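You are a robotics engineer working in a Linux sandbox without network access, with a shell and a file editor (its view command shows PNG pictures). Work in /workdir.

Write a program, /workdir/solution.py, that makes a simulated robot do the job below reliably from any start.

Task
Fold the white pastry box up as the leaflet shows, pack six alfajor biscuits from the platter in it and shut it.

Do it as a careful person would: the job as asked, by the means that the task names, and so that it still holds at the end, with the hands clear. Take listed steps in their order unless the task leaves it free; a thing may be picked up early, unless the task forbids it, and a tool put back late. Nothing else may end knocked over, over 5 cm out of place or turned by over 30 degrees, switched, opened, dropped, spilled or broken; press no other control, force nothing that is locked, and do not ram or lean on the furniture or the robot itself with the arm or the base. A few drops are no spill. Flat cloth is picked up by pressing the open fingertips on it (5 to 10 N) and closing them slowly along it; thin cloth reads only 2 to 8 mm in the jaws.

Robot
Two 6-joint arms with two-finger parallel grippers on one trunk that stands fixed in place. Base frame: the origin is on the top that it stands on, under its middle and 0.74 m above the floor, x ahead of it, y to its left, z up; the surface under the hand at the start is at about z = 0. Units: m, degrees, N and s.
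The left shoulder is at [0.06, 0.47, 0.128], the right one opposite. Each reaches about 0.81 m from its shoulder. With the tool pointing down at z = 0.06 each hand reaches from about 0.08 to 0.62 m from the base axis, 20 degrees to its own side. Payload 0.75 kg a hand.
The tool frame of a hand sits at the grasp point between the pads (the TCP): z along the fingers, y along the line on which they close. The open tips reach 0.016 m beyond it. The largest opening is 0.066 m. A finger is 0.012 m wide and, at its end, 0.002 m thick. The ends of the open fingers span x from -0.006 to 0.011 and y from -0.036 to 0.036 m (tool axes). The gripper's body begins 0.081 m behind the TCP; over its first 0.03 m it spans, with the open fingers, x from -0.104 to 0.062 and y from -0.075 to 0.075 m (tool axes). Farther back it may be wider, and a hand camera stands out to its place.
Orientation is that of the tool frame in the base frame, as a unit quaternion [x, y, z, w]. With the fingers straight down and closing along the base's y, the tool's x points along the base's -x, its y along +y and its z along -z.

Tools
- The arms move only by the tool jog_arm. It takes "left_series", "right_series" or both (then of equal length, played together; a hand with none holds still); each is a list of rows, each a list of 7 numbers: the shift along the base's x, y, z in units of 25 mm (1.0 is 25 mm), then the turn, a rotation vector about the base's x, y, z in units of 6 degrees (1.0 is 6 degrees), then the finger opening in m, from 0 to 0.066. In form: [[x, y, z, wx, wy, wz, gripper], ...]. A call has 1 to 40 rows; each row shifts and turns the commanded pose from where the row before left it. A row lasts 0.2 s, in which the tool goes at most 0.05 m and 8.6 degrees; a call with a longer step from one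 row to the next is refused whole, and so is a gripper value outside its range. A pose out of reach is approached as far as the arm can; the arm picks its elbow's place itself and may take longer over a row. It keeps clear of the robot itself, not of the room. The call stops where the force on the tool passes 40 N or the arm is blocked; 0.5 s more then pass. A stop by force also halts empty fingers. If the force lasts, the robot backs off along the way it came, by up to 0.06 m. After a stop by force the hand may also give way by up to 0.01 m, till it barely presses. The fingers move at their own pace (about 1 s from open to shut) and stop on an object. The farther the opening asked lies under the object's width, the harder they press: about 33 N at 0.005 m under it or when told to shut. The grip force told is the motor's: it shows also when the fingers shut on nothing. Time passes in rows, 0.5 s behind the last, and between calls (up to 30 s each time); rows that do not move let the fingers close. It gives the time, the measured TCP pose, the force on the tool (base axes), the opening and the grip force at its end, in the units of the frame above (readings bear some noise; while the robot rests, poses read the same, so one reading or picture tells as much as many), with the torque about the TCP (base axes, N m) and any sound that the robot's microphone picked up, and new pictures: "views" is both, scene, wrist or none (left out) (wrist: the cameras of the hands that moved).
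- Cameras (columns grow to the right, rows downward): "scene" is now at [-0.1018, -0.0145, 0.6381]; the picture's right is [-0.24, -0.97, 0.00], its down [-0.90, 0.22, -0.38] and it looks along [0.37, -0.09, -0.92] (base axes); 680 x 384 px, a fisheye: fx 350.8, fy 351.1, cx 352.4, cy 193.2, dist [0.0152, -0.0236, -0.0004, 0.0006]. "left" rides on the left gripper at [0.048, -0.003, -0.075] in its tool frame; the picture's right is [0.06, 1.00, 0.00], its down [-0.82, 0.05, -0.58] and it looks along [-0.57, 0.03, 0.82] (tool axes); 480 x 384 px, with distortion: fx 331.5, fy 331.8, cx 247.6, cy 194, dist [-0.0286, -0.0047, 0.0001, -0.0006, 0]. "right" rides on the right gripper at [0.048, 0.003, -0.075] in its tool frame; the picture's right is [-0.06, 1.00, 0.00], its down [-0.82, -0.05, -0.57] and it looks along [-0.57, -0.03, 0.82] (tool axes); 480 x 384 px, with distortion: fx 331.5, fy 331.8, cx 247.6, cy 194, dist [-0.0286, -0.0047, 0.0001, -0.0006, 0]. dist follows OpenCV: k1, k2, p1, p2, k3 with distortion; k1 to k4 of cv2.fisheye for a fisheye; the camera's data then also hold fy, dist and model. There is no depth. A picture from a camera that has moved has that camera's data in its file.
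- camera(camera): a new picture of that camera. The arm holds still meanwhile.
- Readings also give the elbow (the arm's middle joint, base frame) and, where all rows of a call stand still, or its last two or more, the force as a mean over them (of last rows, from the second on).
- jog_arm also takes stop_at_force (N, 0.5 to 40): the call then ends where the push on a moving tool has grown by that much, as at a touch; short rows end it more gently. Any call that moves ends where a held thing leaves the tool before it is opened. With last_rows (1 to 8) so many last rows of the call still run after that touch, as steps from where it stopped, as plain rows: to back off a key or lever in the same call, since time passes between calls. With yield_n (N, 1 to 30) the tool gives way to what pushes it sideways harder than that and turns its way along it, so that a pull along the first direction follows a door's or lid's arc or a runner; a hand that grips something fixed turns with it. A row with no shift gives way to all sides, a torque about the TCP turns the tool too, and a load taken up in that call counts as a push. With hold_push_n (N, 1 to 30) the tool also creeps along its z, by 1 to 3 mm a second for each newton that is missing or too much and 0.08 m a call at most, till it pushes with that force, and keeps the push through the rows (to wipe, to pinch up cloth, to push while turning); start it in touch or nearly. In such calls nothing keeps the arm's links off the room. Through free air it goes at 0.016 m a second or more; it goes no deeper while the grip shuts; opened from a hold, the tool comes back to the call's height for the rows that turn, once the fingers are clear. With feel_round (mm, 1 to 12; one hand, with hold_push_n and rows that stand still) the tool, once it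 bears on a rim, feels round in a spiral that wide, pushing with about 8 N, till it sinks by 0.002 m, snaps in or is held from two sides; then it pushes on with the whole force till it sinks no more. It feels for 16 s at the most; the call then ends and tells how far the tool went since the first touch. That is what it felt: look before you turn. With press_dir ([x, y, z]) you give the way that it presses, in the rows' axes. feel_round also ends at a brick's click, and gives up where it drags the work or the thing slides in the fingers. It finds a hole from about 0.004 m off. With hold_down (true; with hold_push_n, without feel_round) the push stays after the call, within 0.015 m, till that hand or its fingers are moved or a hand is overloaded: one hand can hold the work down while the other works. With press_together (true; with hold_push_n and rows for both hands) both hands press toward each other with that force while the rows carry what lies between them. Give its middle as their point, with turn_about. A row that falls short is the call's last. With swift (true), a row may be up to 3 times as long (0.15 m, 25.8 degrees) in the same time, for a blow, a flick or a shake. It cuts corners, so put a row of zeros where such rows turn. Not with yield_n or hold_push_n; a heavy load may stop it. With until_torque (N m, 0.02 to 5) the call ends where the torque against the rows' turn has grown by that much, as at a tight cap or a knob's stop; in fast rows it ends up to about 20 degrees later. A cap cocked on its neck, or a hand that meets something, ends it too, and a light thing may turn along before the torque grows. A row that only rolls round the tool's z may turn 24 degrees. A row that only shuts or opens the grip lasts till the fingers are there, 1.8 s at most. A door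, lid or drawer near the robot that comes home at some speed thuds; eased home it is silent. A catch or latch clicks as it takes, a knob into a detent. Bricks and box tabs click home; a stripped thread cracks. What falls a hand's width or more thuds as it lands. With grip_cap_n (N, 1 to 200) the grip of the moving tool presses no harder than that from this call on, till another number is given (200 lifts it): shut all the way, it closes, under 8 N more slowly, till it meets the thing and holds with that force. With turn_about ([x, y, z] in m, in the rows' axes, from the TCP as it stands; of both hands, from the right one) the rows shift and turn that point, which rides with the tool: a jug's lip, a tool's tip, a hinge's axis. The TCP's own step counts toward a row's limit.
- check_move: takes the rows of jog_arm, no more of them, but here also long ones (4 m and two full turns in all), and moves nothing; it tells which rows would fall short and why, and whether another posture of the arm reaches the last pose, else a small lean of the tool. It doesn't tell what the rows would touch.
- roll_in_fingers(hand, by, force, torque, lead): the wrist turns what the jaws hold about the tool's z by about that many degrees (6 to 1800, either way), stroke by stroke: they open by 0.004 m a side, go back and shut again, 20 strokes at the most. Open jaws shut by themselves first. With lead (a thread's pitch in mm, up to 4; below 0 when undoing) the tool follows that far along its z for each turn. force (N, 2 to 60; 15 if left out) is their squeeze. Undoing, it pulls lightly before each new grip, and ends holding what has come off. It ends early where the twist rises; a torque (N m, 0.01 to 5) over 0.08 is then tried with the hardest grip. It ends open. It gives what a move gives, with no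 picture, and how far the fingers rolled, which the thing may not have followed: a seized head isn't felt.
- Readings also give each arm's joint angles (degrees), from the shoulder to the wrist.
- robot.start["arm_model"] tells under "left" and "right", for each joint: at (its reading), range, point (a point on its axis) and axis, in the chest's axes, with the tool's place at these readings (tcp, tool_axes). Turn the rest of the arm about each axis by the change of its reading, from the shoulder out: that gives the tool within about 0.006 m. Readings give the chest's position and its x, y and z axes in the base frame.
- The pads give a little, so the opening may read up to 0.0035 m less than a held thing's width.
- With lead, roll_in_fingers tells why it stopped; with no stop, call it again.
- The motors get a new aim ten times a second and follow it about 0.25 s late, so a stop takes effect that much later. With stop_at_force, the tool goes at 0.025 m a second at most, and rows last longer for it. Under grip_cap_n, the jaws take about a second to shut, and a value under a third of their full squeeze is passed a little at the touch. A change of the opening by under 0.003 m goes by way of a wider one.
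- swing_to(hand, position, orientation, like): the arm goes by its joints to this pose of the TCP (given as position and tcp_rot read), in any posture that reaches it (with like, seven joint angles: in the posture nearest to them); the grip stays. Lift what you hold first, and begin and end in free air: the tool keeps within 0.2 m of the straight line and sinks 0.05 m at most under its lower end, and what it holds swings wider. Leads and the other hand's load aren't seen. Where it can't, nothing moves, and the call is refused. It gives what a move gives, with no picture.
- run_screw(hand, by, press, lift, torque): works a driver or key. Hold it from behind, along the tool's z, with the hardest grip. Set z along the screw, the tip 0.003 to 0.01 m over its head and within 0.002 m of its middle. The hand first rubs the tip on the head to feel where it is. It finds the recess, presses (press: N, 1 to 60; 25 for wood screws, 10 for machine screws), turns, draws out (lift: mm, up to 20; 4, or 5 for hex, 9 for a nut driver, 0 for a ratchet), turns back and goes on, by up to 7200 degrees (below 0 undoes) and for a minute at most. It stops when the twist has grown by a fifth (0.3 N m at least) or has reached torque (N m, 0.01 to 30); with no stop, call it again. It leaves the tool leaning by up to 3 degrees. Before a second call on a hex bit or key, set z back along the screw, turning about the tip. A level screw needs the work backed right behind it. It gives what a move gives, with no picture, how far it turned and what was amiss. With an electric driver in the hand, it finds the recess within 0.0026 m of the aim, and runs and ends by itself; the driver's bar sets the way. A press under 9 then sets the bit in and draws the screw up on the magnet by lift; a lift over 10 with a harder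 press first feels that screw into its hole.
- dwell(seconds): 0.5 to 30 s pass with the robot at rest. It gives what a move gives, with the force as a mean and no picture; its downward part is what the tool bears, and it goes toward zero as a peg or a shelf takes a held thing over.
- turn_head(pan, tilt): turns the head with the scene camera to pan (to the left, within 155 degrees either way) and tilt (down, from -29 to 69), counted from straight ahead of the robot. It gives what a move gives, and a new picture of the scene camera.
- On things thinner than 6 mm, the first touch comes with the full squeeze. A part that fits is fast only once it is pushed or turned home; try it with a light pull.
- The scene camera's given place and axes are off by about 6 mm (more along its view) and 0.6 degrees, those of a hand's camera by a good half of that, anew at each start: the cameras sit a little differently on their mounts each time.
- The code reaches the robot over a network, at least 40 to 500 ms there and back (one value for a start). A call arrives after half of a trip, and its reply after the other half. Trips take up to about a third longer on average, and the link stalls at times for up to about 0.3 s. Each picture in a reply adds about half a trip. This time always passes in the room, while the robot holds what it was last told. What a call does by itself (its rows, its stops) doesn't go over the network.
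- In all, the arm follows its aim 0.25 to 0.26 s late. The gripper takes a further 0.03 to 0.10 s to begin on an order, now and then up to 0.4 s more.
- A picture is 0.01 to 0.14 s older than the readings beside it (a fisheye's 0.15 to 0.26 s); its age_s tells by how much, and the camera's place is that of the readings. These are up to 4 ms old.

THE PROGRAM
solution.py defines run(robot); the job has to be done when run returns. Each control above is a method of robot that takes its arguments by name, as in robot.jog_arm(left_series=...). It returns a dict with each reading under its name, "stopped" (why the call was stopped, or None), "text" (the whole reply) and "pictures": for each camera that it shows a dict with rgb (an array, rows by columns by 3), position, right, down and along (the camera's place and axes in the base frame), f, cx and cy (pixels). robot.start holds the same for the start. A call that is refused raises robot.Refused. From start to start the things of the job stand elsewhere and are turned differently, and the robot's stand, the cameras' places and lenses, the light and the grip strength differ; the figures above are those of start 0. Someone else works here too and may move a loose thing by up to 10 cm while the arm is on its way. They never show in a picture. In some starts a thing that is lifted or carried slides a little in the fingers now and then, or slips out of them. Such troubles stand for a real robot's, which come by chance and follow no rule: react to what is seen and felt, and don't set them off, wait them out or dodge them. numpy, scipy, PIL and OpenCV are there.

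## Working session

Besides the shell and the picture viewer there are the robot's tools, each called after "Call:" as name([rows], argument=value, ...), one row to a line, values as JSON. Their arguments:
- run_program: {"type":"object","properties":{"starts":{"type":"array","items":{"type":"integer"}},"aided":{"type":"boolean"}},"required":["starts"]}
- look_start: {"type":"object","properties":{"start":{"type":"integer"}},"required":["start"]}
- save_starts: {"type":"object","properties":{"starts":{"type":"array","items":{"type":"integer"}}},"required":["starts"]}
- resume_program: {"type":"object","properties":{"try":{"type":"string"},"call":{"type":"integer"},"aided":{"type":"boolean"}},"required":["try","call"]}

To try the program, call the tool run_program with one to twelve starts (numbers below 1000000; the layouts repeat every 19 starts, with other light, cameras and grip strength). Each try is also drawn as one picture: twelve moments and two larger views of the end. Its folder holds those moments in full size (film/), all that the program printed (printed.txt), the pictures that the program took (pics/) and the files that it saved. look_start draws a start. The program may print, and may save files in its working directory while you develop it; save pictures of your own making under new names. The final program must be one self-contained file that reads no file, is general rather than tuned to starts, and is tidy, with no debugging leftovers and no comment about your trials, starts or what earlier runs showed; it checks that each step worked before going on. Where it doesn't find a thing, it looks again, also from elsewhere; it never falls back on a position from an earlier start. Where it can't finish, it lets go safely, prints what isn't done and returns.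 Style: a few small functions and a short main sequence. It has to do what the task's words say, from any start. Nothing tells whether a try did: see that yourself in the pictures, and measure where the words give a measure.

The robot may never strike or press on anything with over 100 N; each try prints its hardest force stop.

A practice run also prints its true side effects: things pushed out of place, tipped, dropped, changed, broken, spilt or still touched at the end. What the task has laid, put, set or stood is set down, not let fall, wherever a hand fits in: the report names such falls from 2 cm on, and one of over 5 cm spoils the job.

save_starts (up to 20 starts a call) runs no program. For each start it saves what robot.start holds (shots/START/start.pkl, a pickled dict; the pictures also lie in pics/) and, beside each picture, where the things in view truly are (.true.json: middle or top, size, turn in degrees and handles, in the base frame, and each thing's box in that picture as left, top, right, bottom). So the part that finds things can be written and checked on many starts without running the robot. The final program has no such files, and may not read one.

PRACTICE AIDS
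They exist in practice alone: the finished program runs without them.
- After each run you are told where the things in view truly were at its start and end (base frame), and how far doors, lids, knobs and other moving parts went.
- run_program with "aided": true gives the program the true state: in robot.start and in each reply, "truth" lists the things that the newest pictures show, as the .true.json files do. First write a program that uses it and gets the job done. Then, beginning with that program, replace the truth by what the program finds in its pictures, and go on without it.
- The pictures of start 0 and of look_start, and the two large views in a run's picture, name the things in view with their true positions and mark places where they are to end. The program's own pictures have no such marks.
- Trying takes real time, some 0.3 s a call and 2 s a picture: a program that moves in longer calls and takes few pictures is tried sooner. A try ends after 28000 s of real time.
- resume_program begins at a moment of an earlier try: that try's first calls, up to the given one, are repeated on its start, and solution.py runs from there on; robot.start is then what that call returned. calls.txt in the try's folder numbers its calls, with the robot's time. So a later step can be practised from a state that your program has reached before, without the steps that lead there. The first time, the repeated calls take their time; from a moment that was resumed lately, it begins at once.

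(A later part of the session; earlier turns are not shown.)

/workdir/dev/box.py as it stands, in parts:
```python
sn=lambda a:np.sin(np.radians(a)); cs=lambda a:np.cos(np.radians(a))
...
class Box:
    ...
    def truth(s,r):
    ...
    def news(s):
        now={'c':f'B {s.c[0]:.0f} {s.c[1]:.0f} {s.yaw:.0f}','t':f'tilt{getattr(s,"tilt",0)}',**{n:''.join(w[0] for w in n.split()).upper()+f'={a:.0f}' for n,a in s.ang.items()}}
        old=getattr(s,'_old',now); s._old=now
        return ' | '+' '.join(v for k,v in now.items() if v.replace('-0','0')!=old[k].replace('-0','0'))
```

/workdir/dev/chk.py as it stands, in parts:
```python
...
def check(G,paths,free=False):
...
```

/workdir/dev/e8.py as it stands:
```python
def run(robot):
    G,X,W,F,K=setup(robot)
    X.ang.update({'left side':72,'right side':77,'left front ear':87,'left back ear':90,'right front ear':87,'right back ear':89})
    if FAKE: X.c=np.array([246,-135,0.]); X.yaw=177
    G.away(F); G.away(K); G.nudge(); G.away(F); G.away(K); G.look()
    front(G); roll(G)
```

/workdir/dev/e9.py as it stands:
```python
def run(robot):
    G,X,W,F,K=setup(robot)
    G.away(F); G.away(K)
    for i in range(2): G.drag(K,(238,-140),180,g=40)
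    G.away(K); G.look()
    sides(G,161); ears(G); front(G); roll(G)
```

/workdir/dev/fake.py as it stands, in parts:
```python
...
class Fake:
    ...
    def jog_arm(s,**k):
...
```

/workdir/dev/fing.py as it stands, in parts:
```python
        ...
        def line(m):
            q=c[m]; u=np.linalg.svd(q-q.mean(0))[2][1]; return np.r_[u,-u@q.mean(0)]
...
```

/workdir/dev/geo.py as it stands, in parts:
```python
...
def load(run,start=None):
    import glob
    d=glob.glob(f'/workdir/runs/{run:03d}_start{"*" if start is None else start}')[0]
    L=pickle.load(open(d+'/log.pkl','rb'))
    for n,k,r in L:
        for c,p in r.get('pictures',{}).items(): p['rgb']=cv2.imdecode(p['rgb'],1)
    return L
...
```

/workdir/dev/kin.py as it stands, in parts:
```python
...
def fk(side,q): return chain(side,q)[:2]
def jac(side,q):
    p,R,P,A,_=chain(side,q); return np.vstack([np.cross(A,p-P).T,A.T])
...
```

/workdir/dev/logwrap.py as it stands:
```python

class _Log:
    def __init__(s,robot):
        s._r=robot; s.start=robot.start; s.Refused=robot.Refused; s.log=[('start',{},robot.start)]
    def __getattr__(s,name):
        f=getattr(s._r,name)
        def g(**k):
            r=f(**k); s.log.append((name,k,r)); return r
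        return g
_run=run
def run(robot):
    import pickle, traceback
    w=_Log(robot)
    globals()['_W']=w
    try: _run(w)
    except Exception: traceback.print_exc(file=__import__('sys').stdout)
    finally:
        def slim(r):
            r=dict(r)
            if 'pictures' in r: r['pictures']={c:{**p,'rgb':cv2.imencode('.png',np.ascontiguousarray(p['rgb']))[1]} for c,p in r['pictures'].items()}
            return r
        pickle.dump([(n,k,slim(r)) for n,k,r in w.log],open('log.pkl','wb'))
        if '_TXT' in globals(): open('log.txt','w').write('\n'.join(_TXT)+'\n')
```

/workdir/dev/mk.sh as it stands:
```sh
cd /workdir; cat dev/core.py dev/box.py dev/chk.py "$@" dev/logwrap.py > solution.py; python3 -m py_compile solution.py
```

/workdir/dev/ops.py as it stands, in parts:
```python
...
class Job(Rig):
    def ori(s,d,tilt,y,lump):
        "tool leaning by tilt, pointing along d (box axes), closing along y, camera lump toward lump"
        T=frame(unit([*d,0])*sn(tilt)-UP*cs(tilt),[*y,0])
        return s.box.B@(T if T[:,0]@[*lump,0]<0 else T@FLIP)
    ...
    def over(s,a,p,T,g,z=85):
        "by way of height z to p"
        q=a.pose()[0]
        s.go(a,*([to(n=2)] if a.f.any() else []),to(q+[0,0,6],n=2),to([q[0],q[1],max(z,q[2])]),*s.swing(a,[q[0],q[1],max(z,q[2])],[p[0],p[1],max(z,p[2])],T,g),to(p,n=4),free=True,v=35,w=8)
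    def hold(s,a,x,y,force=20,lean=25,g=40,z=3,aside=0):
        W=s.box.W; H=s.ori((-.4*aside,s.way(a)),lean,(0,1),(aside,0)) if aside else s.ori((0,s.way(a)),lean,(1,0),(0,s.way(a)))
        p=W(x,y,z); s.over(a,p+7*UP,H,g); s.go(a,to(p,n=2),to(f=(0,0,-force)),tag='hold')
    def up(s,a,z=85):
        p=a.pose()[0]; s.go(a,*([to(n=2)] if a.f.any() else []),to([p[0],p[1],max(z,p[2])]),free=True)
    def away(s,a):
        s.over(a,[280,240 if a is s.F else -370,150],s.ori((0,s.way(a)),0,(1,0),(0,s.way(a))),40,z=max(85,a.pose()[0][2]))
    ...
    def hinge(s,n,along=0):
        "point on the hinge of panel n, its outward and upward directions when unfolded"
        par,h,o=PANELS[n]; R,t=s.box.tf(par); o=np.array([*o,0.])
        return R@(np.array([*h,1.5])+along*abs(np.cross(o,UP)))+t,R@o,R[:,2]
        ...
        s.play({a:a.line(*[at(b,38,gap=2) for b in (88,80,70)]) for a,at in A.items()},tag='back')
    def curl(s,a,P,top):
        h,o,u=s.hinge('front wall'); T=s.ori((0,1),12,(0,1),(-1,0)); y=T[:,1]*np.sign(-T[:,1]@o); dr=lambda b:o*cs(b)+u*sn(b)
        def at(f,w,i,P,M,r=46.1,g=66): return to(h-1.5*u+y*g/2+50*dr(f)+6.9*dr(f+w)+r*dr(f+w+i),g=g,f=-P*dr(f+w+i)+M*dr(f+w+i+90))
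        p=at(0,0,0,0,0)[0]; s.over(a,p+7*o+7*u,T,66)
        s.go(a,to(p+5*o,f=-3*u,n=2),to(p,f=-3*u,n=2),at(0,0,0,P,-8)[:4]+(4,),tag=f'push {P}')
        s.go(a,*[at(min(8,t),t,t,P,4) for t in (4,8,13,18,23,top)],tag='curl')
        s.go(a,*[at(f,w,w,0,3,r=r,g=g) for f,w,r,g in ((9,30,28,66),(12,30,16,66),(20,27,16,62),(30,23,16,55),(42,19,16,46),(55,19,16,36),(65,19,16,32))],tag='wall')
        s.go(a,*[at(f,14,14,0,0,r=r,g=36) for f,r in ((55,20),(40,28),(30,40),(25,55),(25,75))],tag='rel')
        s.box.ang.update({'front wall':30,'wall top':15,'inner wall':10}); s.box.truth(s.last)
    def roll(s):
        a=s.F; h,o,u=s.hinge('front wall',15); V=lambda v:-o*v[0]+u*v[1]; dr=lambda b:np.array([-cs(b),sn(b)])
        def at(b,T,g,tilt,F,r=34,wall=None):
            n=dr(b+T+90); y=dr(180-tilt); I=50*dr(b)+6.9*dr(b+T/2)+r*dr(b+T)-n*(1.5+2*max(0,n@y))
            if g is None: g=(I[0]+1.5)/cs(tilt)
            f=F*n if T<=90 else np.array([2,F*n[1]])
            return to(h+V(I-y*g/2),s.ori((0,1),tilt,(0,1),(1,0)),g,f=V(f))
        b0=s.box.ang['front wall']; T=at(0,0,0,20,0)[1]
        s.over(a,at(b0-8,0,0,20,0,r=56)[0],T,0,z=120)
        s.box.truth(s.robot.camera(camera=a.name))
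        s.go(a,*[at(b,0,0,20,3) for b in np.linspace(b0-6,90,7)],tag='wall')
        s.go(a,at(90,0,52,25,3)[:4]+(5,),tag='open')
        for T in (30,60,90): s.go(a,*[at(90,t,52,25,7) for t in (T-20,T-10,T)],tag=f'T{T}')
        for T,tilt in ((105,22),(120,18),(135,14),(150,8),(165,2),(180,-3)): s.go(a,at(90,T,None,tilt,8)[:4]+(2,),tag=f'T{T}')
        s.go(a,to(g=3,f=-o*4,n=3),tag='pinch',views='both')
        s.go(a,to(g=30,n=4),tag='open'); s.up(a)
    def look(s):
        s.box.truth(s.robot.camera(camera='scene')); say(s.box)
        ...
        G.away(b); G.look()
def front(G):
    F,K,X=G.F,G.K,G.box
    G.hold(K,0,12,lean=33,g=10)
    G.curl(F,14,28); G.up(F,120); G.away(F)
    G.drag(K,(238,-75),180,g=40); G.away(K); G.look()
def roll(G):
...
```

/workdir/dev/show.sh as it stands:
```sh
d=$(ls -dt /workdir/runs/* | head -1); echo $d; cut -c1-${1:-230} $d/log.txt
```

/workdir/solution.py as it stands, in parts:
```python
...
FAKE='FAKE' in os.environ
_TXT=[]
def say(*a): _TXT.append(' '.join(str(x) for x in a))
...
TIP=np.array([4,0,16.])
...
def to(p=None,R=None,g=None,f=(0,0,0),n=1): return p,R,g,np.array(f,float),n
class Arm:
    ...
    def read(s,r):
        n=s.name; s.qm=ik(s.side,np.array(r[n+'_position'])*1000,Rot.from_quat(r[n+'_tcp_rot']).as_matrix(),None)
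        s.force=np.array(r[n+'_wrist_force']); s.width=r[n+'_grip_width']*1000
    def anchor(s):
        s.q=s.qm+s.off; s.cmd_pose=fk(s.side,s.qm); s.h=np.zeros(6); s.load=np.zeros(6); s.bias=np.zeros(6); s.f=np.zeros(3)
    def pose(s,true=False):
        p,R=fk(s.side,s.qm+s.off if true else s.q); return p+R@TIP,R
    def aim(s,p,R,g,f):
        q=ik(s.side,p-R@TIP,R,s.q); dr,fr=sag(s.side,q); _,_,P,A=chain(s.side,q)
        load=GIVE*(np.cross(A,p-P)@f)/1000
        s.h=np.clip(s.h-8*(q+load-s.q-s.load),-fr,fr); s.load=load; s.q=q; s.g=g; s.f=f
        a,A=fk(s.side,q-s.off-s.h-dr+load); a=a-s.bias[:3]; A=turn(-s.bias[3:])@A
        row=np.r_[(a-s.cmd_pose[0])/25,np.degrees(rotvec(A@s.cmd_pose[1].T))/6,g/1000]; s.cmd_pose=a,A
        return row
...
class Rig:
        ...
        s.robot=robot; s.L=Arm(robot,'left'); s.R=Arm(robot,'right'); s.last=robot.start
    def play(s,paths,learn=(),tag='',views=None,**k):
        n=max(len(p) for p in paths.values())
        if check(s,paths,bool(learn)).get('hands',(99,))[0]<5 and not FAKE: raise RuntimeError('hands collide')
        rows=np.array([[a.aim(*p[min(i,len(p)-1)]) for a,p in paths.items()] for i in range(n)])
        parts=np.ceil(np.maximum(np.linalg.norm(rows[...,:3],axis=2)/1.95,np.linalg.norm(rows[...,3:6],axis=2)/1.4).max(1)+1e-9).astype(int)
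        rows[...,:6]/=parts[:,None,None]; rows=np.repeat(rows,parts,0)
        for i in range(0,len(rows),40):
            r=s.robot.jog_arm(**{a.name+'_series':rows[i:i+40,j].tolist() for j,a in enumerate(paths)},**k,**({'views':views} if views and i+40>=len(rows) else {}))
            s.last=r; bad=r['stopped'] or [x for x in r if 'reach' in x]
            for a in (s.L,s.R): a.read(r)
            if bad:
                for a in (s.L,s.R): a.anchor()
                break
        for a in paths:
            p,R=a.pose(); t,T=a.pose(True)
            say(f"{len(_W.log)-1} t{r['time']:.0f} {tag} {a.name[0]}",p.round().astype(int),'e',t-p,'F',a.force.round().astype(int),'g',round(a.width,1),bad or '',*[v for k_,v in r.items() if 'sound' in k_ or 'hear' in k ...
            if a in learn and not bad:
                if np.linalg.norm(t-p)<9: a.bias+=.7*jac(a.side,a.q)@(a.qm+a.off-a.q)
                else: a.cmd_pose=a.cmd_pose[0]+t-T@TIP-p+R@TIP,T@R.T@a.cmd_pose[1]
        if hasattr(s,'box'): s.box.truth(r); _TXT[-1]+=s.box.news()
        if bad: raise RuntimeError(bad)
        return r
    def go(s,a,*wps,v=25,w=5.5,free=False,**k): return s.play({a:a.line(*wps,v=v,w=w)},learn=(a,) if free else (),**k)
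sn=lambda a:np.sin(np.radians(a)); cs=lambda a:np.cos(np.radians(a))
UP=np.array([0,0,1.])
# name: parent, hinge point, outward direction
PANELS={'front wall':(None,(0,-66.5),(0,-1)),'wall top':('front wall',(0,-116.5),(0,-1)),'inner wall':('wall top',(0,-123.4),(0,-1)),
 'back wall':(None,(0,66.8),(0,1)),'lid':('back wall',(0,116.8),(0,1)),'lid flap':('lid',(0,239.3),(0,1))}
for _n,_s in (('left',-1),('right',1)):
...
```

View /workdir/runs/027_start12/film.png

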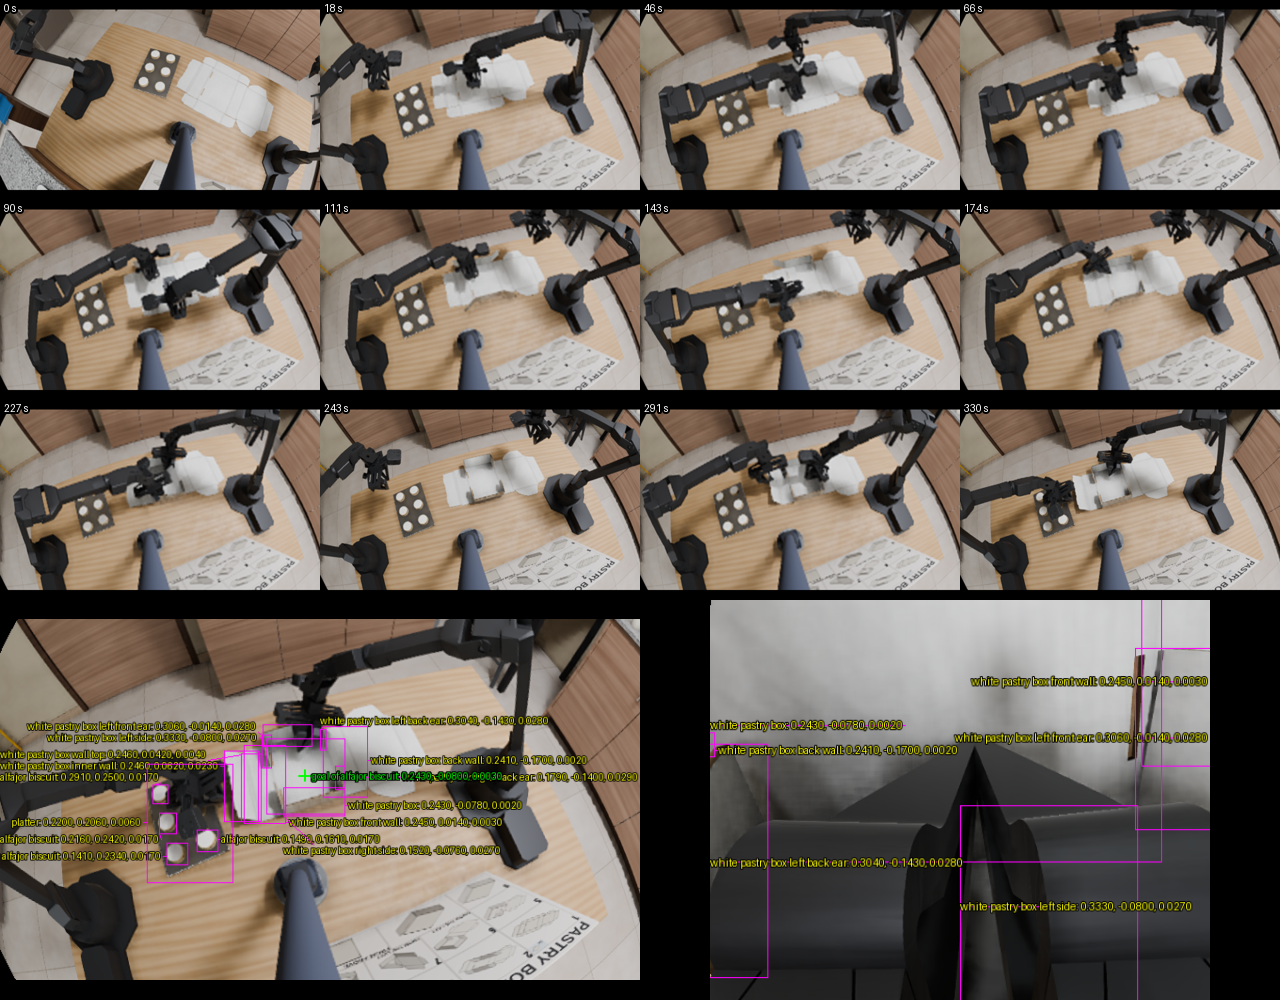

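```bash
cd /workdir; python3 - <<'E'
s=open('dev/ops.py').read()
a=s.index("    def curl(");b=s.index("    def look(")
s=s[:a]+'''    def curl(s,a,P,top):
        h,o,u=s.hinge('front wall',-15); dr=lambda b:o*cs(b)+u*sn(b); V=lambda y,z:h+o*y+u*(z-1.5)
        def pad(p,tilt=12,g=66,f=(0,0,0),n=1): return to(p+dr(180-tilt)*g/2,s.ori((0,1),tilt,(0,1),(1,0)),g,f,n)
        def at(f,w,P,M): return pad(V(0,0)+50*dr(f)+6.9*dr(f+w)+46.1*dr(f+2*w),f=-P*dr(f+2*w)+M*dr(f+2*w+90))
        s.over(a,*pad(V(110,7))[:3])
        s.go(a,pad(V(108,0),f=-3*u,n=2),pad(V(103,0),f=-3*u,n=2),at(0,0,P,-8)[:4]+(4,),tag=f'push {P}')
        s.go(a,*[at(min(8,t),t,P*min(1,20/t),4) for t in (4,8,13,18,23,28,top)],tag='curl')
        s.go(a,pad(V(100,55),n=3),pad(V(114,30),20),pad(V(110,6),25,n=3),tag='rel')
        s.go(a,pad(V(90,7),25,n=3),*[pad(h+r*dr(b),25,g,3*dr(b+90)) for b,r,g in ((8,82,66),(14,78,66),(22,76,66),(32,76,60),(44,76,52),(56,76,44),(68,76,36),(80,76,36))],tag='lift')
        s.go(a,*[pad(h+r*dr(b),25,36) for b,r in ((65,78),(50,84),(42,100),(42,125))],tag='rel')
        s.box.ang.update({'front wall':30,'wall top':15,'inner wall':15}); s.box.truth(s.last)
    def roll(s):
        a=s.F; h,o,u=s.hinge('front wall',15); V=lambda v:-o*v[0]+u*v[1]; dr=lambda b:np.array([-cs(b),sn(b)])
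        def at(b,T,g,tilt,F,r=34,wall=None):
            n=dr(b+T+90); y=dr(180-tilt); I=50*dr(b)+6.9*dr(b+T/2)+r*dr(b+T)-n*(1.5+2*max(0,n@y))
            if g is None: g=(I[0]+1.5)/cs(tilt)
            f=F*n if T<=90 else np.array([2,F*n[1]])
            return to(h+V(I-y*g/2),s.ori((0,1),tilt,(0,1),(1,0)),g,f=V(f))
        s.go(a,at(45,0,0,25,0,r=70)[:4]+(4,),at(18,0,0,25,0,r=58),free=True)
        s.go(a,*[at(b,0,0,25,3,r=r) for b,r in ((22,35),(30,22),(42,22),(54,22),(66,24),(78,28),(90,30))],tag='wall')
        s.go(a,at(90,0,52,25,3,r=30)[:4]+(5,),tag='open')
        for T in (30,60,90): s.go(a,*[at(90,t,52,25,7) for t in (T-20,T-10,T)],tag=f'T{T}')
        for T,tilt in ((105,22),(120,18),(135,14),(150,10),(165,6),(180,3)): s.go(a,at(90,T,None,tilt,6)[:4]+(2,),tag=f'T{T}')
        s.go(a,to(g=3,f=-o*4,n=3),tag='pinch',views='both')
        s.go(a,to(g=30,n=4),tag='open'); s.up(a)
'''+s[b:]
a=s.index("def front(")
s=s[:a]+'''def front(G):
    F,K,X=G.F,G.K,G.box
    G.hold(K,-42,8,lean=25,g=0,aside=-1)
    G.curl(F,14,34); G.roll(); G.away(F); G.away(K); G.look()
'''
open('dev/ops.py','w').write(s)
E
sed -i 's/front(G); roll(G)/front(G)/' dev/e8.py dev/e9.py
bash dev/mk.sh dev/ops.py dev/e8.py; python3 dev/fake.py; grep -n camera runs/027_start12/calls.txt
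```

```text
   !! hands 19@1/2   << 26 t69 T120 l [234 -85  33] e [-2.  -1.6
   !! hands 18@1/2   << 27 t70 T135 l [234 -83  27] e [-1.8 -2.1
   !! hands 16@1/2   << 28 t71 T150 l [234 -80  22] e [-1.5 -2.7
   !! hands 16@1/2   << 29 t72 T165 l [234 -76  19] e [-1.3 -3.4
   !! hands 15@1/2   << 30 t73 T180 l [234 -71  17] e [-1.1 -4.1
   !! hands 15@0/3   << 31 t75 pinch l [234 -71  17] e [-2.3 -8.
   !! hands 15@0/4   << 32 t76 open l [234 -71  17] e [ 1.7  2.1
   !! hands 18@0/3, l reach 23@2/3   << 33 t78  l [234 -71  85] e [ 3.7 -4.3 24.
   !! l reach 21@1/20   << 34 t82  l [280 240 150] e [ -4.2   3.3 -
   B 246 -135 177.0 FW=30 WT=15 IW=15 LS=72 LFE=87 LBE=90 RS=77 RFE=87 RBE=89 time 88.29999999999997
13:13 34.7 s camera
41:41 117.4 s camera
58:58 180.9 s camera
74:74 241.2 s camera
84:84 274.8 s camera
99:99 317.3 s camera
```

```bash
cd /workdir; sed -i 's/G.away(F); G.away(K); G.nudge(); G.away(F); G.away(K); G.look()/G.away(F); G.away(K)/; s/:72,/:88,/; s/:77,/:86,/' dev/e8.py; bash dev/mk.sh dev/ops.py dev/e8.py
```

```text
(no output)
```

Call:
resume_program(try="027_start12", call=84, aided=true)

```text
start 12: the program ran to its end; ended at 322 s after 20 calls; force stops 0; side effects: wj box is still touched; wj box front is still touched; wj box inner is still touched; picture: runs/028_start12/film.png
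truly, at the start (base frame, m): white pastry box middle [0.25, -0.077, 0.002], turned 174.0 degrees; alfajor biscuit middle [0.224, 0.169, 0.017], turned 106.0 degrees; white pastry box inside top [0.25, -0.078, 0.003], turned 174.0 degrees; alfajor biscuit middle [0.141, 0.234, 0.017], turned -104.0 degrees; alfajor biscuit middle [0.149, 0.161, 0.017], turned -154.0 degrees; alfajor biscuit middle [0.298, 0.177, 0.017], turned 6.0 degrees; alfajor biscuit middle [0.291, 0.25, 0.017], turned 56.0 degrees; alfajor biscuit middle [0.216, 0.242, 0.017], turned 156.0 degrees; white pastry box left lid wing middle [0.334, -0.268, 0.002], turned to 0.0 degrees (shut 90.0, open 0.0); white pastry box lid flap middle [0.223, -0.336, 0.002], turned to 0.0 degrees (shut 90.0, open 0.0); white pastry box lid middle [0.232, -0.254, 0.002], turned to -0.0 degrees (shut 90.0, open 0.0); platter middle [0.22, 0.206, 0.006], turned 96.0 degrees; white pastry box left back ear middle [0.354, -0.179, 0.002], turned to 0.0 degrees (shut 90.0, open 0.0); white pastry box back wall middle [0.241, -0.168, 0.002], turned to -0.0 degrees (shut 90.0, open 0.0); white pastry box right lid wing middle [0.129, -0.246, 0.002], turned to 0.0 degrees (shut 90.0, open 0.0); white pastry box left side middle [0.364, -0.089, 0.002], turned to -0.0 degrees (shut 90.0, open 0.0)
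truly, at the end (base frame, m): white pastry box middle [0.248, -0.138, 0.002], turned 176.0 degrees; alfajor biscuit middle [0.224, 0.169, 0.017], turned 106.0 degrees; white pastry box inside top [0.248, -0.14, 0.003], turned 176.0 degrees; alfajor biscuit middle [0.141, 0.234, 0.017], turned -104.0 degrees; alfajor biscuit middle [0.149, 0.161, 0.017], turned -154.0 degrees; alfajor biscuit middle [0.298, 0.177, 0.017], turned 6.0 degrees; alfajor biscuit middle [0.291, 0.25, 0.017], turned 56.0 degrees; alfajor biscuit middle [0.216, 0.242, 0.017], turned 156.0 degrees; white pastry box wall top middle [0.252, -0.075, 0.051], turned to 96.7 degrees (shut 90.0, open 0.0); white pastry box inner wall middle [0.25, -0.097, 0.035], turned to 34.3 degrees (shut 90.0, open 0.0); white pastry box front wall middle [0.252, -0.071, 0.027], turned to 89.9 degrees (shut 90.0, open 0.0); white pastry box left side middle [0.337, -0.143, 0.027], turned to 90.0 degrees (shut 90.0, open 0.0); white pastry box right front ear middle [0.192, -0.071, 0.027], turned to 90.3 degrees (shut 90.0, open 0.0); white pastry box left back ear middle [0.305, -0.205, 0.027], turned to 89.9 degrees (shut 90.0, open 0.0); white pastry box left front ear middle [0.311, -0.078, 0.027], turned to 89.6 degrees (shut 90.0, open 0.0); white pastry box right side middle [0.159, -0.132, 0.027], turned to 90.1 degrees (shut 90.0, open 0.0)
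truly, parts that move: white pastry box left lid wing turns from 90 (shut) to 0 (open) degrees: 0 at the start, 0 to 0.2 on the way, 0.2 at the end; white pastry box lid flap turns from 90 (shut) to 0 (open) degrees: 0 at the start, 0 to 0 on the way, 0 at the end; white pastry box lid turns from 90 (shut) to 0 (open) degrees: -0 at the start, -0 to -0 on the way, 0 at the end; white pastry box left back ear turns from 90 (shut) to 0 (open) degrees: 0 at the start, 0 to 90 on the way, 89.9 at the end; white pastry box back wall turns from 90 (shut) to 0 (open) degrees: -0 at the start, -0 to 0.1 on the way, 0.1 at the end; white pastry box right lid wing turns from 90 (shut) to 0 (open) degrees: 0 at the start, 0 to 0 on the way, 0 at the end; white pastry box left side turns from 90 (shut) to 0 (open) degrees: -0 at the start, -0 to 92 on the way, 90 at the end; white pastry box right back ear turns from 90 (shut) to 0 (open) degrees: 89.2 at the start, 89.2 to 89.2 on the way, 89.2 at the end
Traceback (most recent call last):
  File "solution.py", line 319, in run
    try: _run(w)
         ~~~~^^^
  File "solution.py", line 304, in run
    front(G)
    ~~~~~^^^
  File "solution.py", line 298, in front
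    G.curl(F,14,34); G.roll(); G.away(F); G.away(K); G.look()
                     ~~~~~~^^
  File "solution.py", line 266, in roll
    for T,tilt in ((105,22),(120,18),(135,14),(150,10),(165,6),(180,3)): s.go(a,at(90,T,None,tilt,6)[:4]+(2,),tag=f'T{T}')
                                                                         ~~~~^^^^^^^^^^^^^^^^^^^^^^^^^^^^^^^^^^^^^^^^^^^^^
  File "solution.py", line 92, in go
    def go(s,a,*wps,v=25,w=5.5,free=False,**k): return s.play({a:a.line(*wps,v=v,w=w)},learn=(a,) if free else (),**k)
                                                       ~~~~~~^^^^^^^^^^^^^^^^^^^^^^^^^^^^^^^^^^^^^^^^^^^^^^^^^^^^^^^^^
  File "solution.py", line 90, in play
    if bad: raise RuntimeError(bad)
            ^^^^^^^^^^^^^^^^^^^^^^^
RuntimeError: stopped in row 2 (left hand): the held thing left the tool; the commanded pose is now the measured one
```

```bash
cd /workdir; bash dev/show.sh 170 | grep -v '|  *$'
```

```text
/workdir/runs/028_start12
6 t294  l [272   5  14] e [-0.6  0.2  2.1] F [ 2 -4  4] g 66.0  | B 248 -137 176
8 t299 curl l [269 -39  63] e [-1.1  2.3 -4. ] F [-6 18  4] g 66.0  | B 248 -138 176 WT=49 IW=22
9 t301 rel l [272   8  20] e [-0.3 -0.2  0.1] F [ 1 -3  5] g 66.0  | WT=21 IW=6
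10 t305 lift l [267 -75  84] e [-0.3  0.9 -0. ] F [-5 16 -1] g 36.6  | FW=59 WT=39 IW=14
11 t306 rel l [272   4  93] e [-1.1 -1.6 -1. ] F [  6 -11   0] g 36.3  | B 248 -138 177 FW=26 WT=22 IW=8
13 t311 wall l [237 -67  88] e [-0.2  1.9 -2.2] F [-5 14 -2] g 0.0  | FW=67 WT=34 IW=12
14 t313 open l [239 -44  77] e [-0.8 -1.8  2.6] F [  6 -13   2] g 51.8  | FW=69 LS=87
15 t315 T30 l [238 -63  78] e [-0.8 -0.3 -1.7] F [-5 13  1] g 52.1  | FW=74 WT=43 IW=16 LFE=88
16 t316 T60 l [237 -79  65] e [-1.   1.  -4.3] F [-4 12  3] g 52.4  | FW=76 WT=62 IW=19 RFE=88
17 t318 T90 l [236 -86  47] e [-0.7  3.1 -6.6] F [-1 -2  7] g 52.4  | WT=88 IW=20 LS=90 LFE=89 RFE=89
18 t319 T105 l [236 -89  40] e [-1.   2.9 -1.1] F [-5 17  6] g 45.0  | FW=79 WT=86 IW=25 LFE=93 RFE=92
   !! hands 19@1/2
19 t320 T120 l [236 -88  33] e [-1.3  0.7  3.8] F [-6 18 10] g 42.5  | B 248 -138 176 FW=81 WT=82 IW=34 LS=91 LFE=94 RS=91 RFE=94
   !! hands 18@1/2
```

```bash
cd /workdir; python3 - <<'E'
s=open('dev/core.py').read()
a=s.index("    def play(");b=s.index("    def go(")
s=s[:a]+'''    def play(s,paths,learn=(),tag='',views=None,**k):
        n=max(len(p) for p in paths.values())
        if check(s,paths,bool(learn)).get('hands',(99,))[0]<5 and not FAKE: raise RuntimeError('hands collide')
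        full={a:paths.get(a) or a.line(to()) for a in (s.L,s.R)}; i=0; bad=None
        while i<n and not bad:
            rows=[]; index=[]
            while i<n and len(rows)<36:
                row=np.array([a.aim(*p[min(i,len(p)-1)]) for a,p in full.items()])
                m=int(max(np.linalg.norm(row[:,:3],axis=1).max()/1.95,np.linalg.norm(row[:,3:6],axis=1).max()/1.4))+1
                row[:,:6]/=m; rows+=[row]*m; index+=[i]*m; i+=1
            r=s.last=s.robot.jog_arm(**{a.name+'_series':[x[j].tolist() for x in rows] for j,a in enumerate(full)},**k,**({'views':views} if views and i>=n else {}))
            bad=r['stopped'] or [x for x in r if 'reach' in x]
            for a in full:
                a.read(r)
                if bad: a.cmd_pose=fk(a.side,a.qm)
            if bad and 'left the tool' in bad: say('   ',bad); i=index[int(bad.split()[3])-1]; bad=None
        for a in paths:
            p,R=a.pose(); t,T=a.pose(True)
            say(f"{len(_W.log)-1} t{r['time']:.0f} {tag} {a.name[0]}",p.round().astype(int),'e',t-p,'F',a.force.round().astype(int),'g',round(a.width,1),bad or '',*[v for k_,v in r.items() if 'sound' in k_ or 'hear' in k_])
            if a in learn and not bad:
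                if np.linalg.norm(t-p)<9: a.bias+=.7*jac(a.side,a.q)@(a.qm+a.off-a.q)
                else: a.cmd_pose=a.cmd_pose[0]+t-T@TIP-p+R@TIP,T@R.T@a.cmd_pose[1]
        if hasattr(s,'box'): s.box.truth(r); _TXT[-1]+=s.box.news()
        if bad:
            for a in full: a.anchor()
            raise RuntimeError(bad)
        return r
'''+s[b:]
open('dev/core.py','w').write(s)
E
bash dev/mk.sh dev/ops.py dev/e8.py; python3 dev/fake.py | tail -1; python3 - <<'E'
import sys; sys.path.insert(0,'/workdir/dev'); import geo
L=geo.load(28); print(L[-1][2]['text'][:900]); print(list(L[-1][2]))
E
```

```text
   B 246 -135 177.0 FW=30 WT=15 IW=15 LS=88 LFE=87 LBE=90 RS=86 RFE=87 RBE=89 time 62.900000000000006
time: 321.8
left_position: [0.2319, -0.0819, 0.0381]
left_tcp_rot: [0.991, -0.049, 0.006, 0.124]
left_wrist_force: [3.9, -14.7, 3.9]
left_wrist_torque: [0.19, 0.02, -0.04]
left_grip_width: 0.0347
left_grip_force: 2.0
left_joint angles: [71.1, 41.3, 0.0, 64.5, 5.2, 60.7, -116.6]
left_elbow: [0.1389, 0.2399, 0.314]
right_position: [0.294, -0.1514, 0.0171]
right_tcp_rot: [0.015, 0.977, 0.2, -0.07]
right_wrist_force: [0.9, -1.7, 5.3]
right_wrist_torque: [0.06, -0.2, -0.1]
right_grip_width: 0.0
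right_grip_force: 21.4
right_joint angles: [42.7, 14.7, 0.0, 118.1, 34.4, 42.0, 19.6]
right_elbow: [0.158, -0.3789, 0.403]
left joints allow a turn about the tool's z of: [50.0, -290.0]
chest position: [-0.0, -0.0, 0.128]
chest axes: [[1.0, 0.0, 0.0001], [0.0, 1.0, -0.0001], [-0.0001, 0.0001, 1.0]]
head pan, tilt: [-19.9, 66.0]
stopped in row 2 (left hand): the held thing left the tool; the commanded p
['stopped', 'text', 'time', 'left_position', 'left_tcp_rot', 'left_wrist_force', 'left_wrist_torque', 'left_grip_width', 'left_grip_force', 'left_joint angles', 'left_elbow', 'right_position', 'right_tcp_rot', 'right_wrist_force', 'right_wrist_torque', 'right_grip_width', 'right_grip_force', 'right_joint angles', 'right_elbow', "left joints allow a turn about the tool's z of", 'chest position', 'chest axes', 'head pan, tilt', 'stopped in row 2 (left hand)', 'truth', 'pictures']
```

Call:
resume_program(try="027_start12", call=84, aided=true)

```text
start 12: the program ran to its end; ended at 343 s after 29 calls; force stops 0; side effects: none; picture: runs/029_start12/film.png
truly, at the start (base frame, m): white pastry box middle [0.25, -0.077, 0.002], turned 174.0 degrees; alfajor biscuit middle [0.224, 0.169, 0.017], turned 106.0 degrees; white pastry box inside top [0.25, -0.078, 0.003], turned 174.0 degrees; alfajor biscuit middle [0.141, 0.234, 0.017], turned -104.0 degrees; alfajor biscuit middle [0.149, 0.161, 0.017], turned -154.0 degrees; alfajor biscuit middle [0.298, 0.177, 0.017], turned 6.0 degrees; alfajor biscuit middle [0.291, 0.25, 0.017], turned 56.0 degrees; alfajor biscuit middle [0.216, 0.242, 0.017], turned 156.0 degrees; white pastry box left lid wing middle [0.334, -0.268, 0.002], turned to 0.0 degrees (shut 90.0, open 0.0); white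 pastry box lid flap middle [0.223, -0.336, 0.002], turned to 0.0 degrees (shut 90.0, open 0.0); white pastry box lid middle [0.232, -0.254, 0.002], turned to -0.0 degrees (shut 90.0, open 0.0); platter middle [0.22, 0.206, 0.006], turned 96.0 degrees; white pastry box left back ear middle [0.354, -0.179, 0.002], turned to 0.0 degrees (shut 90.0, open 0.0); white pastry box back wall middle [0.241, -0.168, 0.002], turned to -0.0 degrees (shut 90.0, open 0.0); white pastry box right lid wing middle [0.129, -0.246, 0.002], turned to 0.0 degrees (shut 90.0, open 0.0); white pastry box left side middle [0.364, -0.089, 0.002], turned to -0.0 degrees (shut 90.0, open 0.0)
truly, at the end (base frame, m): white pastry box middle [0.247, -0.146, 0.002], turned 177.0 degrees; alfajor biscuit middle [0.224, 0.169, 0.017], turned 106.0 degrees; white pastry box inside top [0.246, -0.147, 0.003], turned 177.0 degrees; alfajor biscuit middle [0.141, 0.234, 0.017], turned -104.0 degrees; alfajor biscuit middle [0.149, 0.161, 0.017], turned -154.0 degrees; alfajor biscuit middle [0.298, 0.177, 0.017], turned 6.0 degrees; alfajor biscuit middle [0.291, 0.25, 0.017], turned 56.0 degrees; alfajor biscuit middle [0.216, 0.242, 0.017], turned 156.0 degrees; white pastry box lid middle [0.237, -0.324, 0.002], turned to 0.0 degrees (shut 90.0, open 0.0); platter middle [0.22, 0.206, 0.006], turned 96.0 degrees; white pastry box left lid wing middle [0.339, -0.332, 0.002], turned to 0.2 degrees (shut 90.0, open 0.0); white pastry box lid flap middle [0.232, -0.405, 0.002], turned to 0.0 degrees (shut 90.0, open 0.0); white pastry box left back ear middle [0.305, -0.212, 0.028], turned to 89.8 degrees (shut 90.0, open 0.0); white pastry box back wall middle [0.241, -0.237, 0.002], turned to 0.0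 degrees (shut 90.0, open 0.0); white pastry box right lid wing middle [0.134, -0.321, 0.002], turned to 0.1 degrees (shut 90.0, open 0.0); white pastry box right back ear middle [0.18, -0.206, 0.029], turned to 89.1 degrees (shut 90.0, open 0.0)
truly, parts that move: white pastry box left lid wing turns from 90 (shut) to 0 (open) degrees: 0 at the start, 0 to 0.2 on the way, 0.2 at the end; white pastry box lid flap turns from 90 (shut) to 0 (open) degrees: 0 at the start, 0 to 0 on the way, 0 at the end; white pastry box lid turns from 90 (shut) to 0 (open) degrees: -0 at the start, -0 to -0 on the way, 0 at the end; white pastry box left back ear turns from 90 (shut) to 0 (open) degrees: 0 at the start, 0 to 90 on the way, 89.8 at the end; white pastry box back wall turns from 90 (shut) to 0 (open) degrees: -0 at the start, -0 to 0.1 on the way, 0 at the end; white pastry box right lid wing turns from 90 (shut) to 0 (open) degrees: 0 at the start, 0 to 0.1 on the way, 0.1 at the end; white pastry box left side turns from 90 (shut) to 0 (open) degrees: -0 at the start, -0 to 87.8 on the way, 87.7 at the end; white pastry box right back ear turns from 90 (shut) to 0 (open) degrees: 89.2 at the start, 89.1 to 89.2 on the way, 89.1 at the end
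```

```bash
cd /workdir; bash dev/show.sh 170 | grep -v '|  *$' | grep -v '!!' | tail -18
```

```text
/workdir/runs/029_start12
5 t289 hold r [ 290 -148    3] e [-1.9  0.2  0.5] F [-2 -1 23] g 0.0  | B 249 -137 176
6 t294  l [273   6  14] e [0.1 0.3 2.2] F [ 3 -2  3] g 66.0  | B 249 -136 176
7 t296 push 14 l [272   0   7] e [-3.9 -6.8  2.1] F [-4 14  7] g 66.0  | B 247 -143 176 LFE=86
8 t299 curl l [270 -38  63] e [-5.6 -0.3 -9.5] F [-6 14 -1] g 66.0  | B 246 -146 177 RFE=86
16 t316 T60 l [235 -87  65] e [ -3.2   2.1 -10.4] F [-4 13  0] g 52.4  | B 247 -146 177 RS=85
   B 247 -146 176.7 LS=87.7 LFE=86.4 LBE=89.8 RS=85.4 RFE=86.5 RBE=89.1
```

```bash
cd /workdir; sed -i 's/paths.get(a) or a.line(to())/paths.get(a) or a.line(to(f=a.f))/' dev/core.py; bash dev/mk.sh dev/ops.py dev/e8.py
```

```text
(no output)
```

Call:
resume_program(try="027_start12", call=84, aided=true)

```text
start 12: the program ran to its end; ended at 350 s after 33 calls; force stops 0; side effects: none; picture: runs/030_start12/film.png
truly, at the start (base frame, m): white pastry box middle [0.25, -0.077, 0.002], turned 174.0 degrees; alfajor biscuit middle [0.224, 0.169, 0.017], turned 106.0 degrees; white pastry box inside top [0.25, -0.078, 0.003], turned 174.0 degrees; alfajor biscuit middle [0.141, 0.234, 0.017], turned -104.0 degrees; alfajor biscuit middle [0.149, 0.161, 0.017], turned -154.0 degrees; alfajor biscuit middle [0.298, 0.177, 0.017], turned 6.0 degrees; alfajor biscuit middle [0.291, 0.25, 0.017], turned 56.0 degrees; alfajor biscuit middle [0.216, 0.242, 0.017], turned 156.0 degrees; white pastry box left lid wing middle [0.334, -0.268, 0.002], turned to 0.0 degrees (shut 90.0, open 0.0); white pastry box lid flap middle [0.223, -0.336, 0.002], turned to 0.0 degrees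 (shut 90.0, open 0.0); white pastry box lid middle [0.232, -0.254, 0.002], turned to -0.0 degrees (shut 90.0, open 0.0); platter middle [0.22, 0.206, 0.006], turned 96.0 degrees; white pastry box left back ear middle [0.354, -0.179, 0.002], turned to 0.0 degrees (shut 90.0, open 0.0); white pastry box back wall middle [0.241, -0.168, 0.002], turned to -0.0 degrees (shut 90.0, open 0.0); white pastry box right lid wing middle [0.129, -0.246, 0.002], turned to 0.0 degrees (shut 90.0, open 0.0); white pastry box left side middle [0.364, -0.089, 0.002], turned to -0.0 degrees (shut 90.0, open 0.0)
truly, at the end (base frame, m): white pastry box middle [0.25, -0.137, 0.002], turned 177.0 degrees; alfajor biscuit middle [0.224, 0.169, 0.017], turned 106.0 degrees; white pastry box inside top [0.25, -0.139, 0.003], turned 177.0 degrees; alfajor biscuit middle [0.141, 0.234, 0.017], turned -104.0 degrees; alfajor biscuit middle [0.149, 0.161, 0.017], turned -154.0 degrees; alfajor biscuit middle [0.298, 0.177, 0.017], turned 6.0 degrees; alfajor biscuit middle [0.291, 0.25, 0.017], turned 56.0 degrees; alfajor biscuit middle [0.216, 0.242, 0.017], turned 156.0 degrees; platter middle [0.22, 0.206, 0.006], turned 96.0 degrees; white pastry box lid flap middle [0.235, -0.397, 0.002], turned to 0.0 degrees (shut 90.0, open 0.0); white pastry box lid middle [0.24, -0.315, 0.002], turned to -0.0 degrees (shut 90.0, open 0.0); white pastry box left lid wing middle [0.343, -0.324, 0.002], turned to 0.2 degrees (shut 90.0, open 0.0); white pastry box left back ear middle [0.308, -0.203, 0.028], turned to 89.9 degrees (shut 90.0, open 0.0); white pastry box back wall middle [0.245, -0.229, 0.002], turned to 0.0 degrees (shut 90.0, open 0.0); white pastry box right lid wing middle [0.137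, -0.312, 0.002], turned to 0.0 degrees (shut 90.0, open 0.0); white pastry box right back ear middle [0.183, -0.197, 0.029], turned to 89.1 degrees (shut 90.0, open 0.0)
truly, parts that move: white pastry box left lid wing turns from 90 (shut) to 0 (open) degrees: 0 at the start, 0 to 0.2 on the way, 0.2 at the end; white pastry box lid flap turns from 90 (shut) to 0 (open) degrees: 0 at the start, 0 to 0 on the way, 0 at the end; white pastry box lid turns from 90 (shut) to 0 (open) degrees: -0 at the start, -0 to -0 on the way, -0 at the end; white pastry box left back ear turns from 90 (shut) to 0 (open) degrees: 0 at the start, 0 to 90 on the way, 89.9 at the end; white pastry box back wall turns from 90 (shut) to 0 (open) degrees: -0 at the start, -0 to 0.1 on the way, 0 at the end; white pastry box right lid wing turns from 90 (shut) to 0 (open) degrees: 0 at the start, 0 to 0 on the way, 0 at the end; white pastry box left side turns from 90 (shut) to 0 (open) degrees: -0 at the start, -0 to 90.9 on the way, 87.8 at the end; white pastry box right back ear turns from 90 (shut) to 0 (open) degrees: 89.2 at the start, 89.1 to 89.2 on the way, 89.1 at the end
```

```bash
cd /workdir; bash dev/show.sh 170 | grep -v '|  *$' | grep -v '!!' | tail -18
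```

```text
15 t314 T30 l [238 -63  78] e [-1.2 -0.7 -1.7] F [-4 13  1] g 52.1  | B 248 -137 176 FW=75 WT=40 IW=17 LFE=88 RFE=88
16 t316 T60 l [237 -79  65] e [-1.4  0.2 -3.8] F [-3 12  3] g 52.4  | FW=78 WT=58 IW=22
17 t318 T90 l [236 -85  47] e [-0.9  2.4 -6.1] F [ 1 -3  7] g 52.4  | WT=85 LS=89 LFE=89 RFE=89
18 t319 T105 l [236 -89  40] e [-1.4  2.5 -1.4] F [-6 18  7] g 44.3  | FW=80 WT=87 IW=24 LS=90 LFE=92 RS=90 RFE=92
19 t321 T120 l [236 -87  33] e [-1.2  0.6  2.8] F [-4 18  8] g 41.8  | FW=82 WT=83 IW=34 LS=91 LFE=93 RS=91 RFE=93
    stopped in row 2 (left hand): the held thing left the tool; the commanded pose is now the measured one
    stopped in row 1 (left hand): the held thing left the tool; the commanded pose is now the measured one
22 t325 T135 l [236 -85  27] e [ 0.1 -1.4  4. ] F [-5 16  2] g 34.7  | B 249 -137 177 FW=88 WT=96 IW=30 LS=90 LFE=90 RS=90 RFE=90
    stopped in row 2 (left hand): the held thing left the tool; the commanded pose is now the measured one
    stopped in row 1 (left hand): the held thing left the tool; the commanded pose is now the measured one
25 t330 T150 l [236 -82  22] e [-0.1 -2.   7.6] F [-6 20  2] g 28.2  | FW=89 IW=41
26 t331 T165 l [237 -78  19] e [-0.3 -3.3  9.3] F [-6 21  2] g 19.8  | B 249 -138 177 FW=90 WT=98 IW=56
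27 t332 T180 l [237 -73  17] e [-0.4 -6.8 11.2] F [-7 19  0] g 17.7  | B 249 -137 177 IW=59
28 t334 pinch l [237 -73  17] e [-0.4 -6.8 11.2] F [-4 17  1] g 17.7  | B 249 -138 177
29 t337 open l [237 -73  17] e [ 0.2 -5.6  9.9] F [  2 -10   5] g 30.7  | B 249 -137 177 FW=88 WT=96 IW=52
30 t338  l [237 -73  85] e [ 2.5 -5.5  8.9] F [-3  5 -5] g 30.4  | FW=52 WT=57 IW=31 LS=88 RS=86
32 t350  r [ 280 -370  150] e [5.3 3.5 5.5] F [6 4 1] g 40.0  | B 250 -137 177
   B 250 -137 176.7 FW=51.6 WT=57.2 IW=31.4 LS=87.8 LFE=89.8 LBE=89.9 RS=85.5 RFE=89.8 RBE=89.1
```

```bash
cd /workdir; python3 - <<'E'
s=open('dev/ops.py').read()
a=s.index("        for T in (30,60,90): s.go");b=s.index("        s.go(a,to(g=3,f=-o*4")
s=s[:a]+'''        s.go(a,*[at(90,T,56,25,7,r=36) for T in range(10,91,10)],tag='T90')
        for T,tilt,F in ((105,22,10),(120,18,14),(135,14,17),(150,10,20),(165,6,24),(180,3,0)): s.go(a,at(90,T,None,tilt,F,r=39)[:4]+(2,),tag=f'T{T}')
'''+s[b:]
s=s.replace("np.array([2,F*n[1]])","np.array([2,F*n[1]-2])").replace("to(g=3,f=-o*4,n=3)","to(g=3,f=-o*2-u*2,n=3)")
open('dev/ops.py','w').write(s)
E
bash dev/mk.sh dev/ops.py dev/e8.py; python3 dev/fake.py | cut -c1-100 | tail -4
```

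```text
   !! hands 14@0/4   << 23 t50 open l [234 -71  12] e [ 3.6 -4.3
   !! hands 18@0/3, l reach 23@2/3   << 24 t51  l [234 -71  85] e [ 3.5 -4.  24.
   !! l reach 21@1/20   << 25 t56  l [280 240 150] e [ -3.5   3.1 -
   B 246 -135 177.0 FW=30 WT=15 IW=15 LS=88 LFE=87 LBE=90 RS=86 RFE=87 RBE=89 time 61.90000000000001
```

Call:
resume_program(try="027_start12", call=84, aided=true)

```text
start 12: the program ran to its end; ended at 342 s after 27 calls; force stops 0; side effects: none; picture: runs/031_start12/film.png
truly, at the start (base frame, m): white pastry box middle [0.25, -0.077, 0.002], turned 174.0 degrees; alfajor biscuit middle [0.224, 0.169, 0.017], turned 106.0 degrees; white pastry box inside top [0.25, -0.078, 0.003], turned 174.0 degrees; alfajor biscuit middle [0.141, 0.234, 0.017], turned -104.0 degrees; alfajor biscuit middle [0.149, 0.161, 0.017], turned -154.0 degrees; alfajor biscuit middle [0.298, 0.177, 0.017], turned 6.0 degrees; alfajor biscuit middle [0.291, 0.25, 0.017], turned 56.0 degrees; alfajor biscuit middle [0.216, 0.242, 0.017], turned 156.0 degrees; white pastry box left lid wing middle [0.334, -0.268, 0.002], turned to 0.0 degrees (shut 90.0, open 0.0); white pastry box lid flap middle [0.223, -0.336, 0.002], turned to 0.0 degrees (shut 90.0, open 0.0); white pastry box lid middle [0.232, -0.254, 0.002], turned to -0.0 degrees (shut 90.0, open 0.0); platter middle [0.22, 0.206, 0.006], turned 96.0 degrees; white pastry box left back ear middle [0.354, -0.179, 0.002], turned to 0.0 degrees (shut 90.0, open 0.0); white pastry box back wall middle [0.241, -0.168, 0.002], turned to -0.0 degrees (shut 90.0, open 0.0); white pastry box right lid wing middle [0.129, -0.246, 0.002], turned to 0.0 degrees (shut 90.0, open 0.0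); white pastry box left side middle [0.364, -0.089, 0.002], turned to -0.0 degrees (shut 90.0, open 0.0)
truly, at the end (base frame, m): white pastry box middle [0.248, -0.137, 0.002], turned 176.0 degrees; alfajor biscuit middle [0.224, 0.169, 0.017], turned 106.0 degrees; white pastry box inside top [0.248, -0.138, 0.003], turned 176.0 degrees; alfajor biscuit middle [0.141, 0.234, 0.017], turned -104.0 degrees; alfajor biscuit middle [0.149, 0.161, 0.017], turned -154.0 degrees; alfajor biscuit middle [0.298, 0.177, 0.017], turned 6.0 degrees; alfajor biscuit middle [0.291, 0.25, 0.017], turned 56.0 degrees; alfajor biscuit middle [0.216, 0.242, 0.017], turned 156.0 degrees; platter middle [0.22, 0.206, 0.006], turned 96.0 degrees; white pastry box lid flap middle [0.23, -0.396, 0.002], turned to 0.0 degrees (shut 90.0, open 0.0); white pastry box lid middle [0.236, -0.315, 0.002], turned to -0.1 degrees (shut 90.0, open 0.0); white pastry box left lid wing middle [0.339, -0.325, 0.002], turned to 0.2 degrees (shut 90.0, open 0.0); white pastry box left back ear middle [0.305, -0.204, 0.027], turned to 89.9 degrees (shut 90.0, open 0.0); white pastry box back wall middle [0.242, -0.228, 0.002], turned to 0.1 degrees (shut 90.0, open 0.0); white pastry box right lid wing middle [0.133, -0.31, 0.002], turned to 0.0 degrees (shut 90.0, open 0.0); white pastry box right back ear middle [0.183, -0.196, 0.027], turned to 89.1 degrees (shut 90.0, open 0.0)
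truly, parts that move: white pastry box left lid wing turns from 90 (shut) to 0 (open) degrees: 0 at the start, 0 to 0.2 on the way, 0.2 at the end; white pastry box lid flap turns from 90 (shut) to 0 (open) degrees: 0 at the start, 0 to 0 on the way, 0 at the end; white pastry box lid turns from 90 (shut) to 0 (open) degrees: -0 at the start, -0.1 to -0 on the way, -0.1 at the end; white pastry box left back ear turns from 90 (shut) to 0 (open) degrees: 0 at the start, 0 to 90 on the way, 89.9 at the end; white pastry box back wall turns from 90 (shut) to 0 (open) degrees: -0 at the start, -0 to 0.1 on the way, 0.1 at the end; white pastry box right lid wing turns from 90 (shut) to 0 (open) degrees: 0 at the start, 0 to 0 on the way, 0 at the end; white pastry box left side turns from 90 (shut) to 0 (open) degrees: -0 at the start, -0 to 89.8 on the way, 89.6 at the end; white pastry box right back ear turns from 90 (shut) to 0 (open) degrees: 89.2 at the start, 89.1 to 89.2 on the way, 89.1 at the end
```

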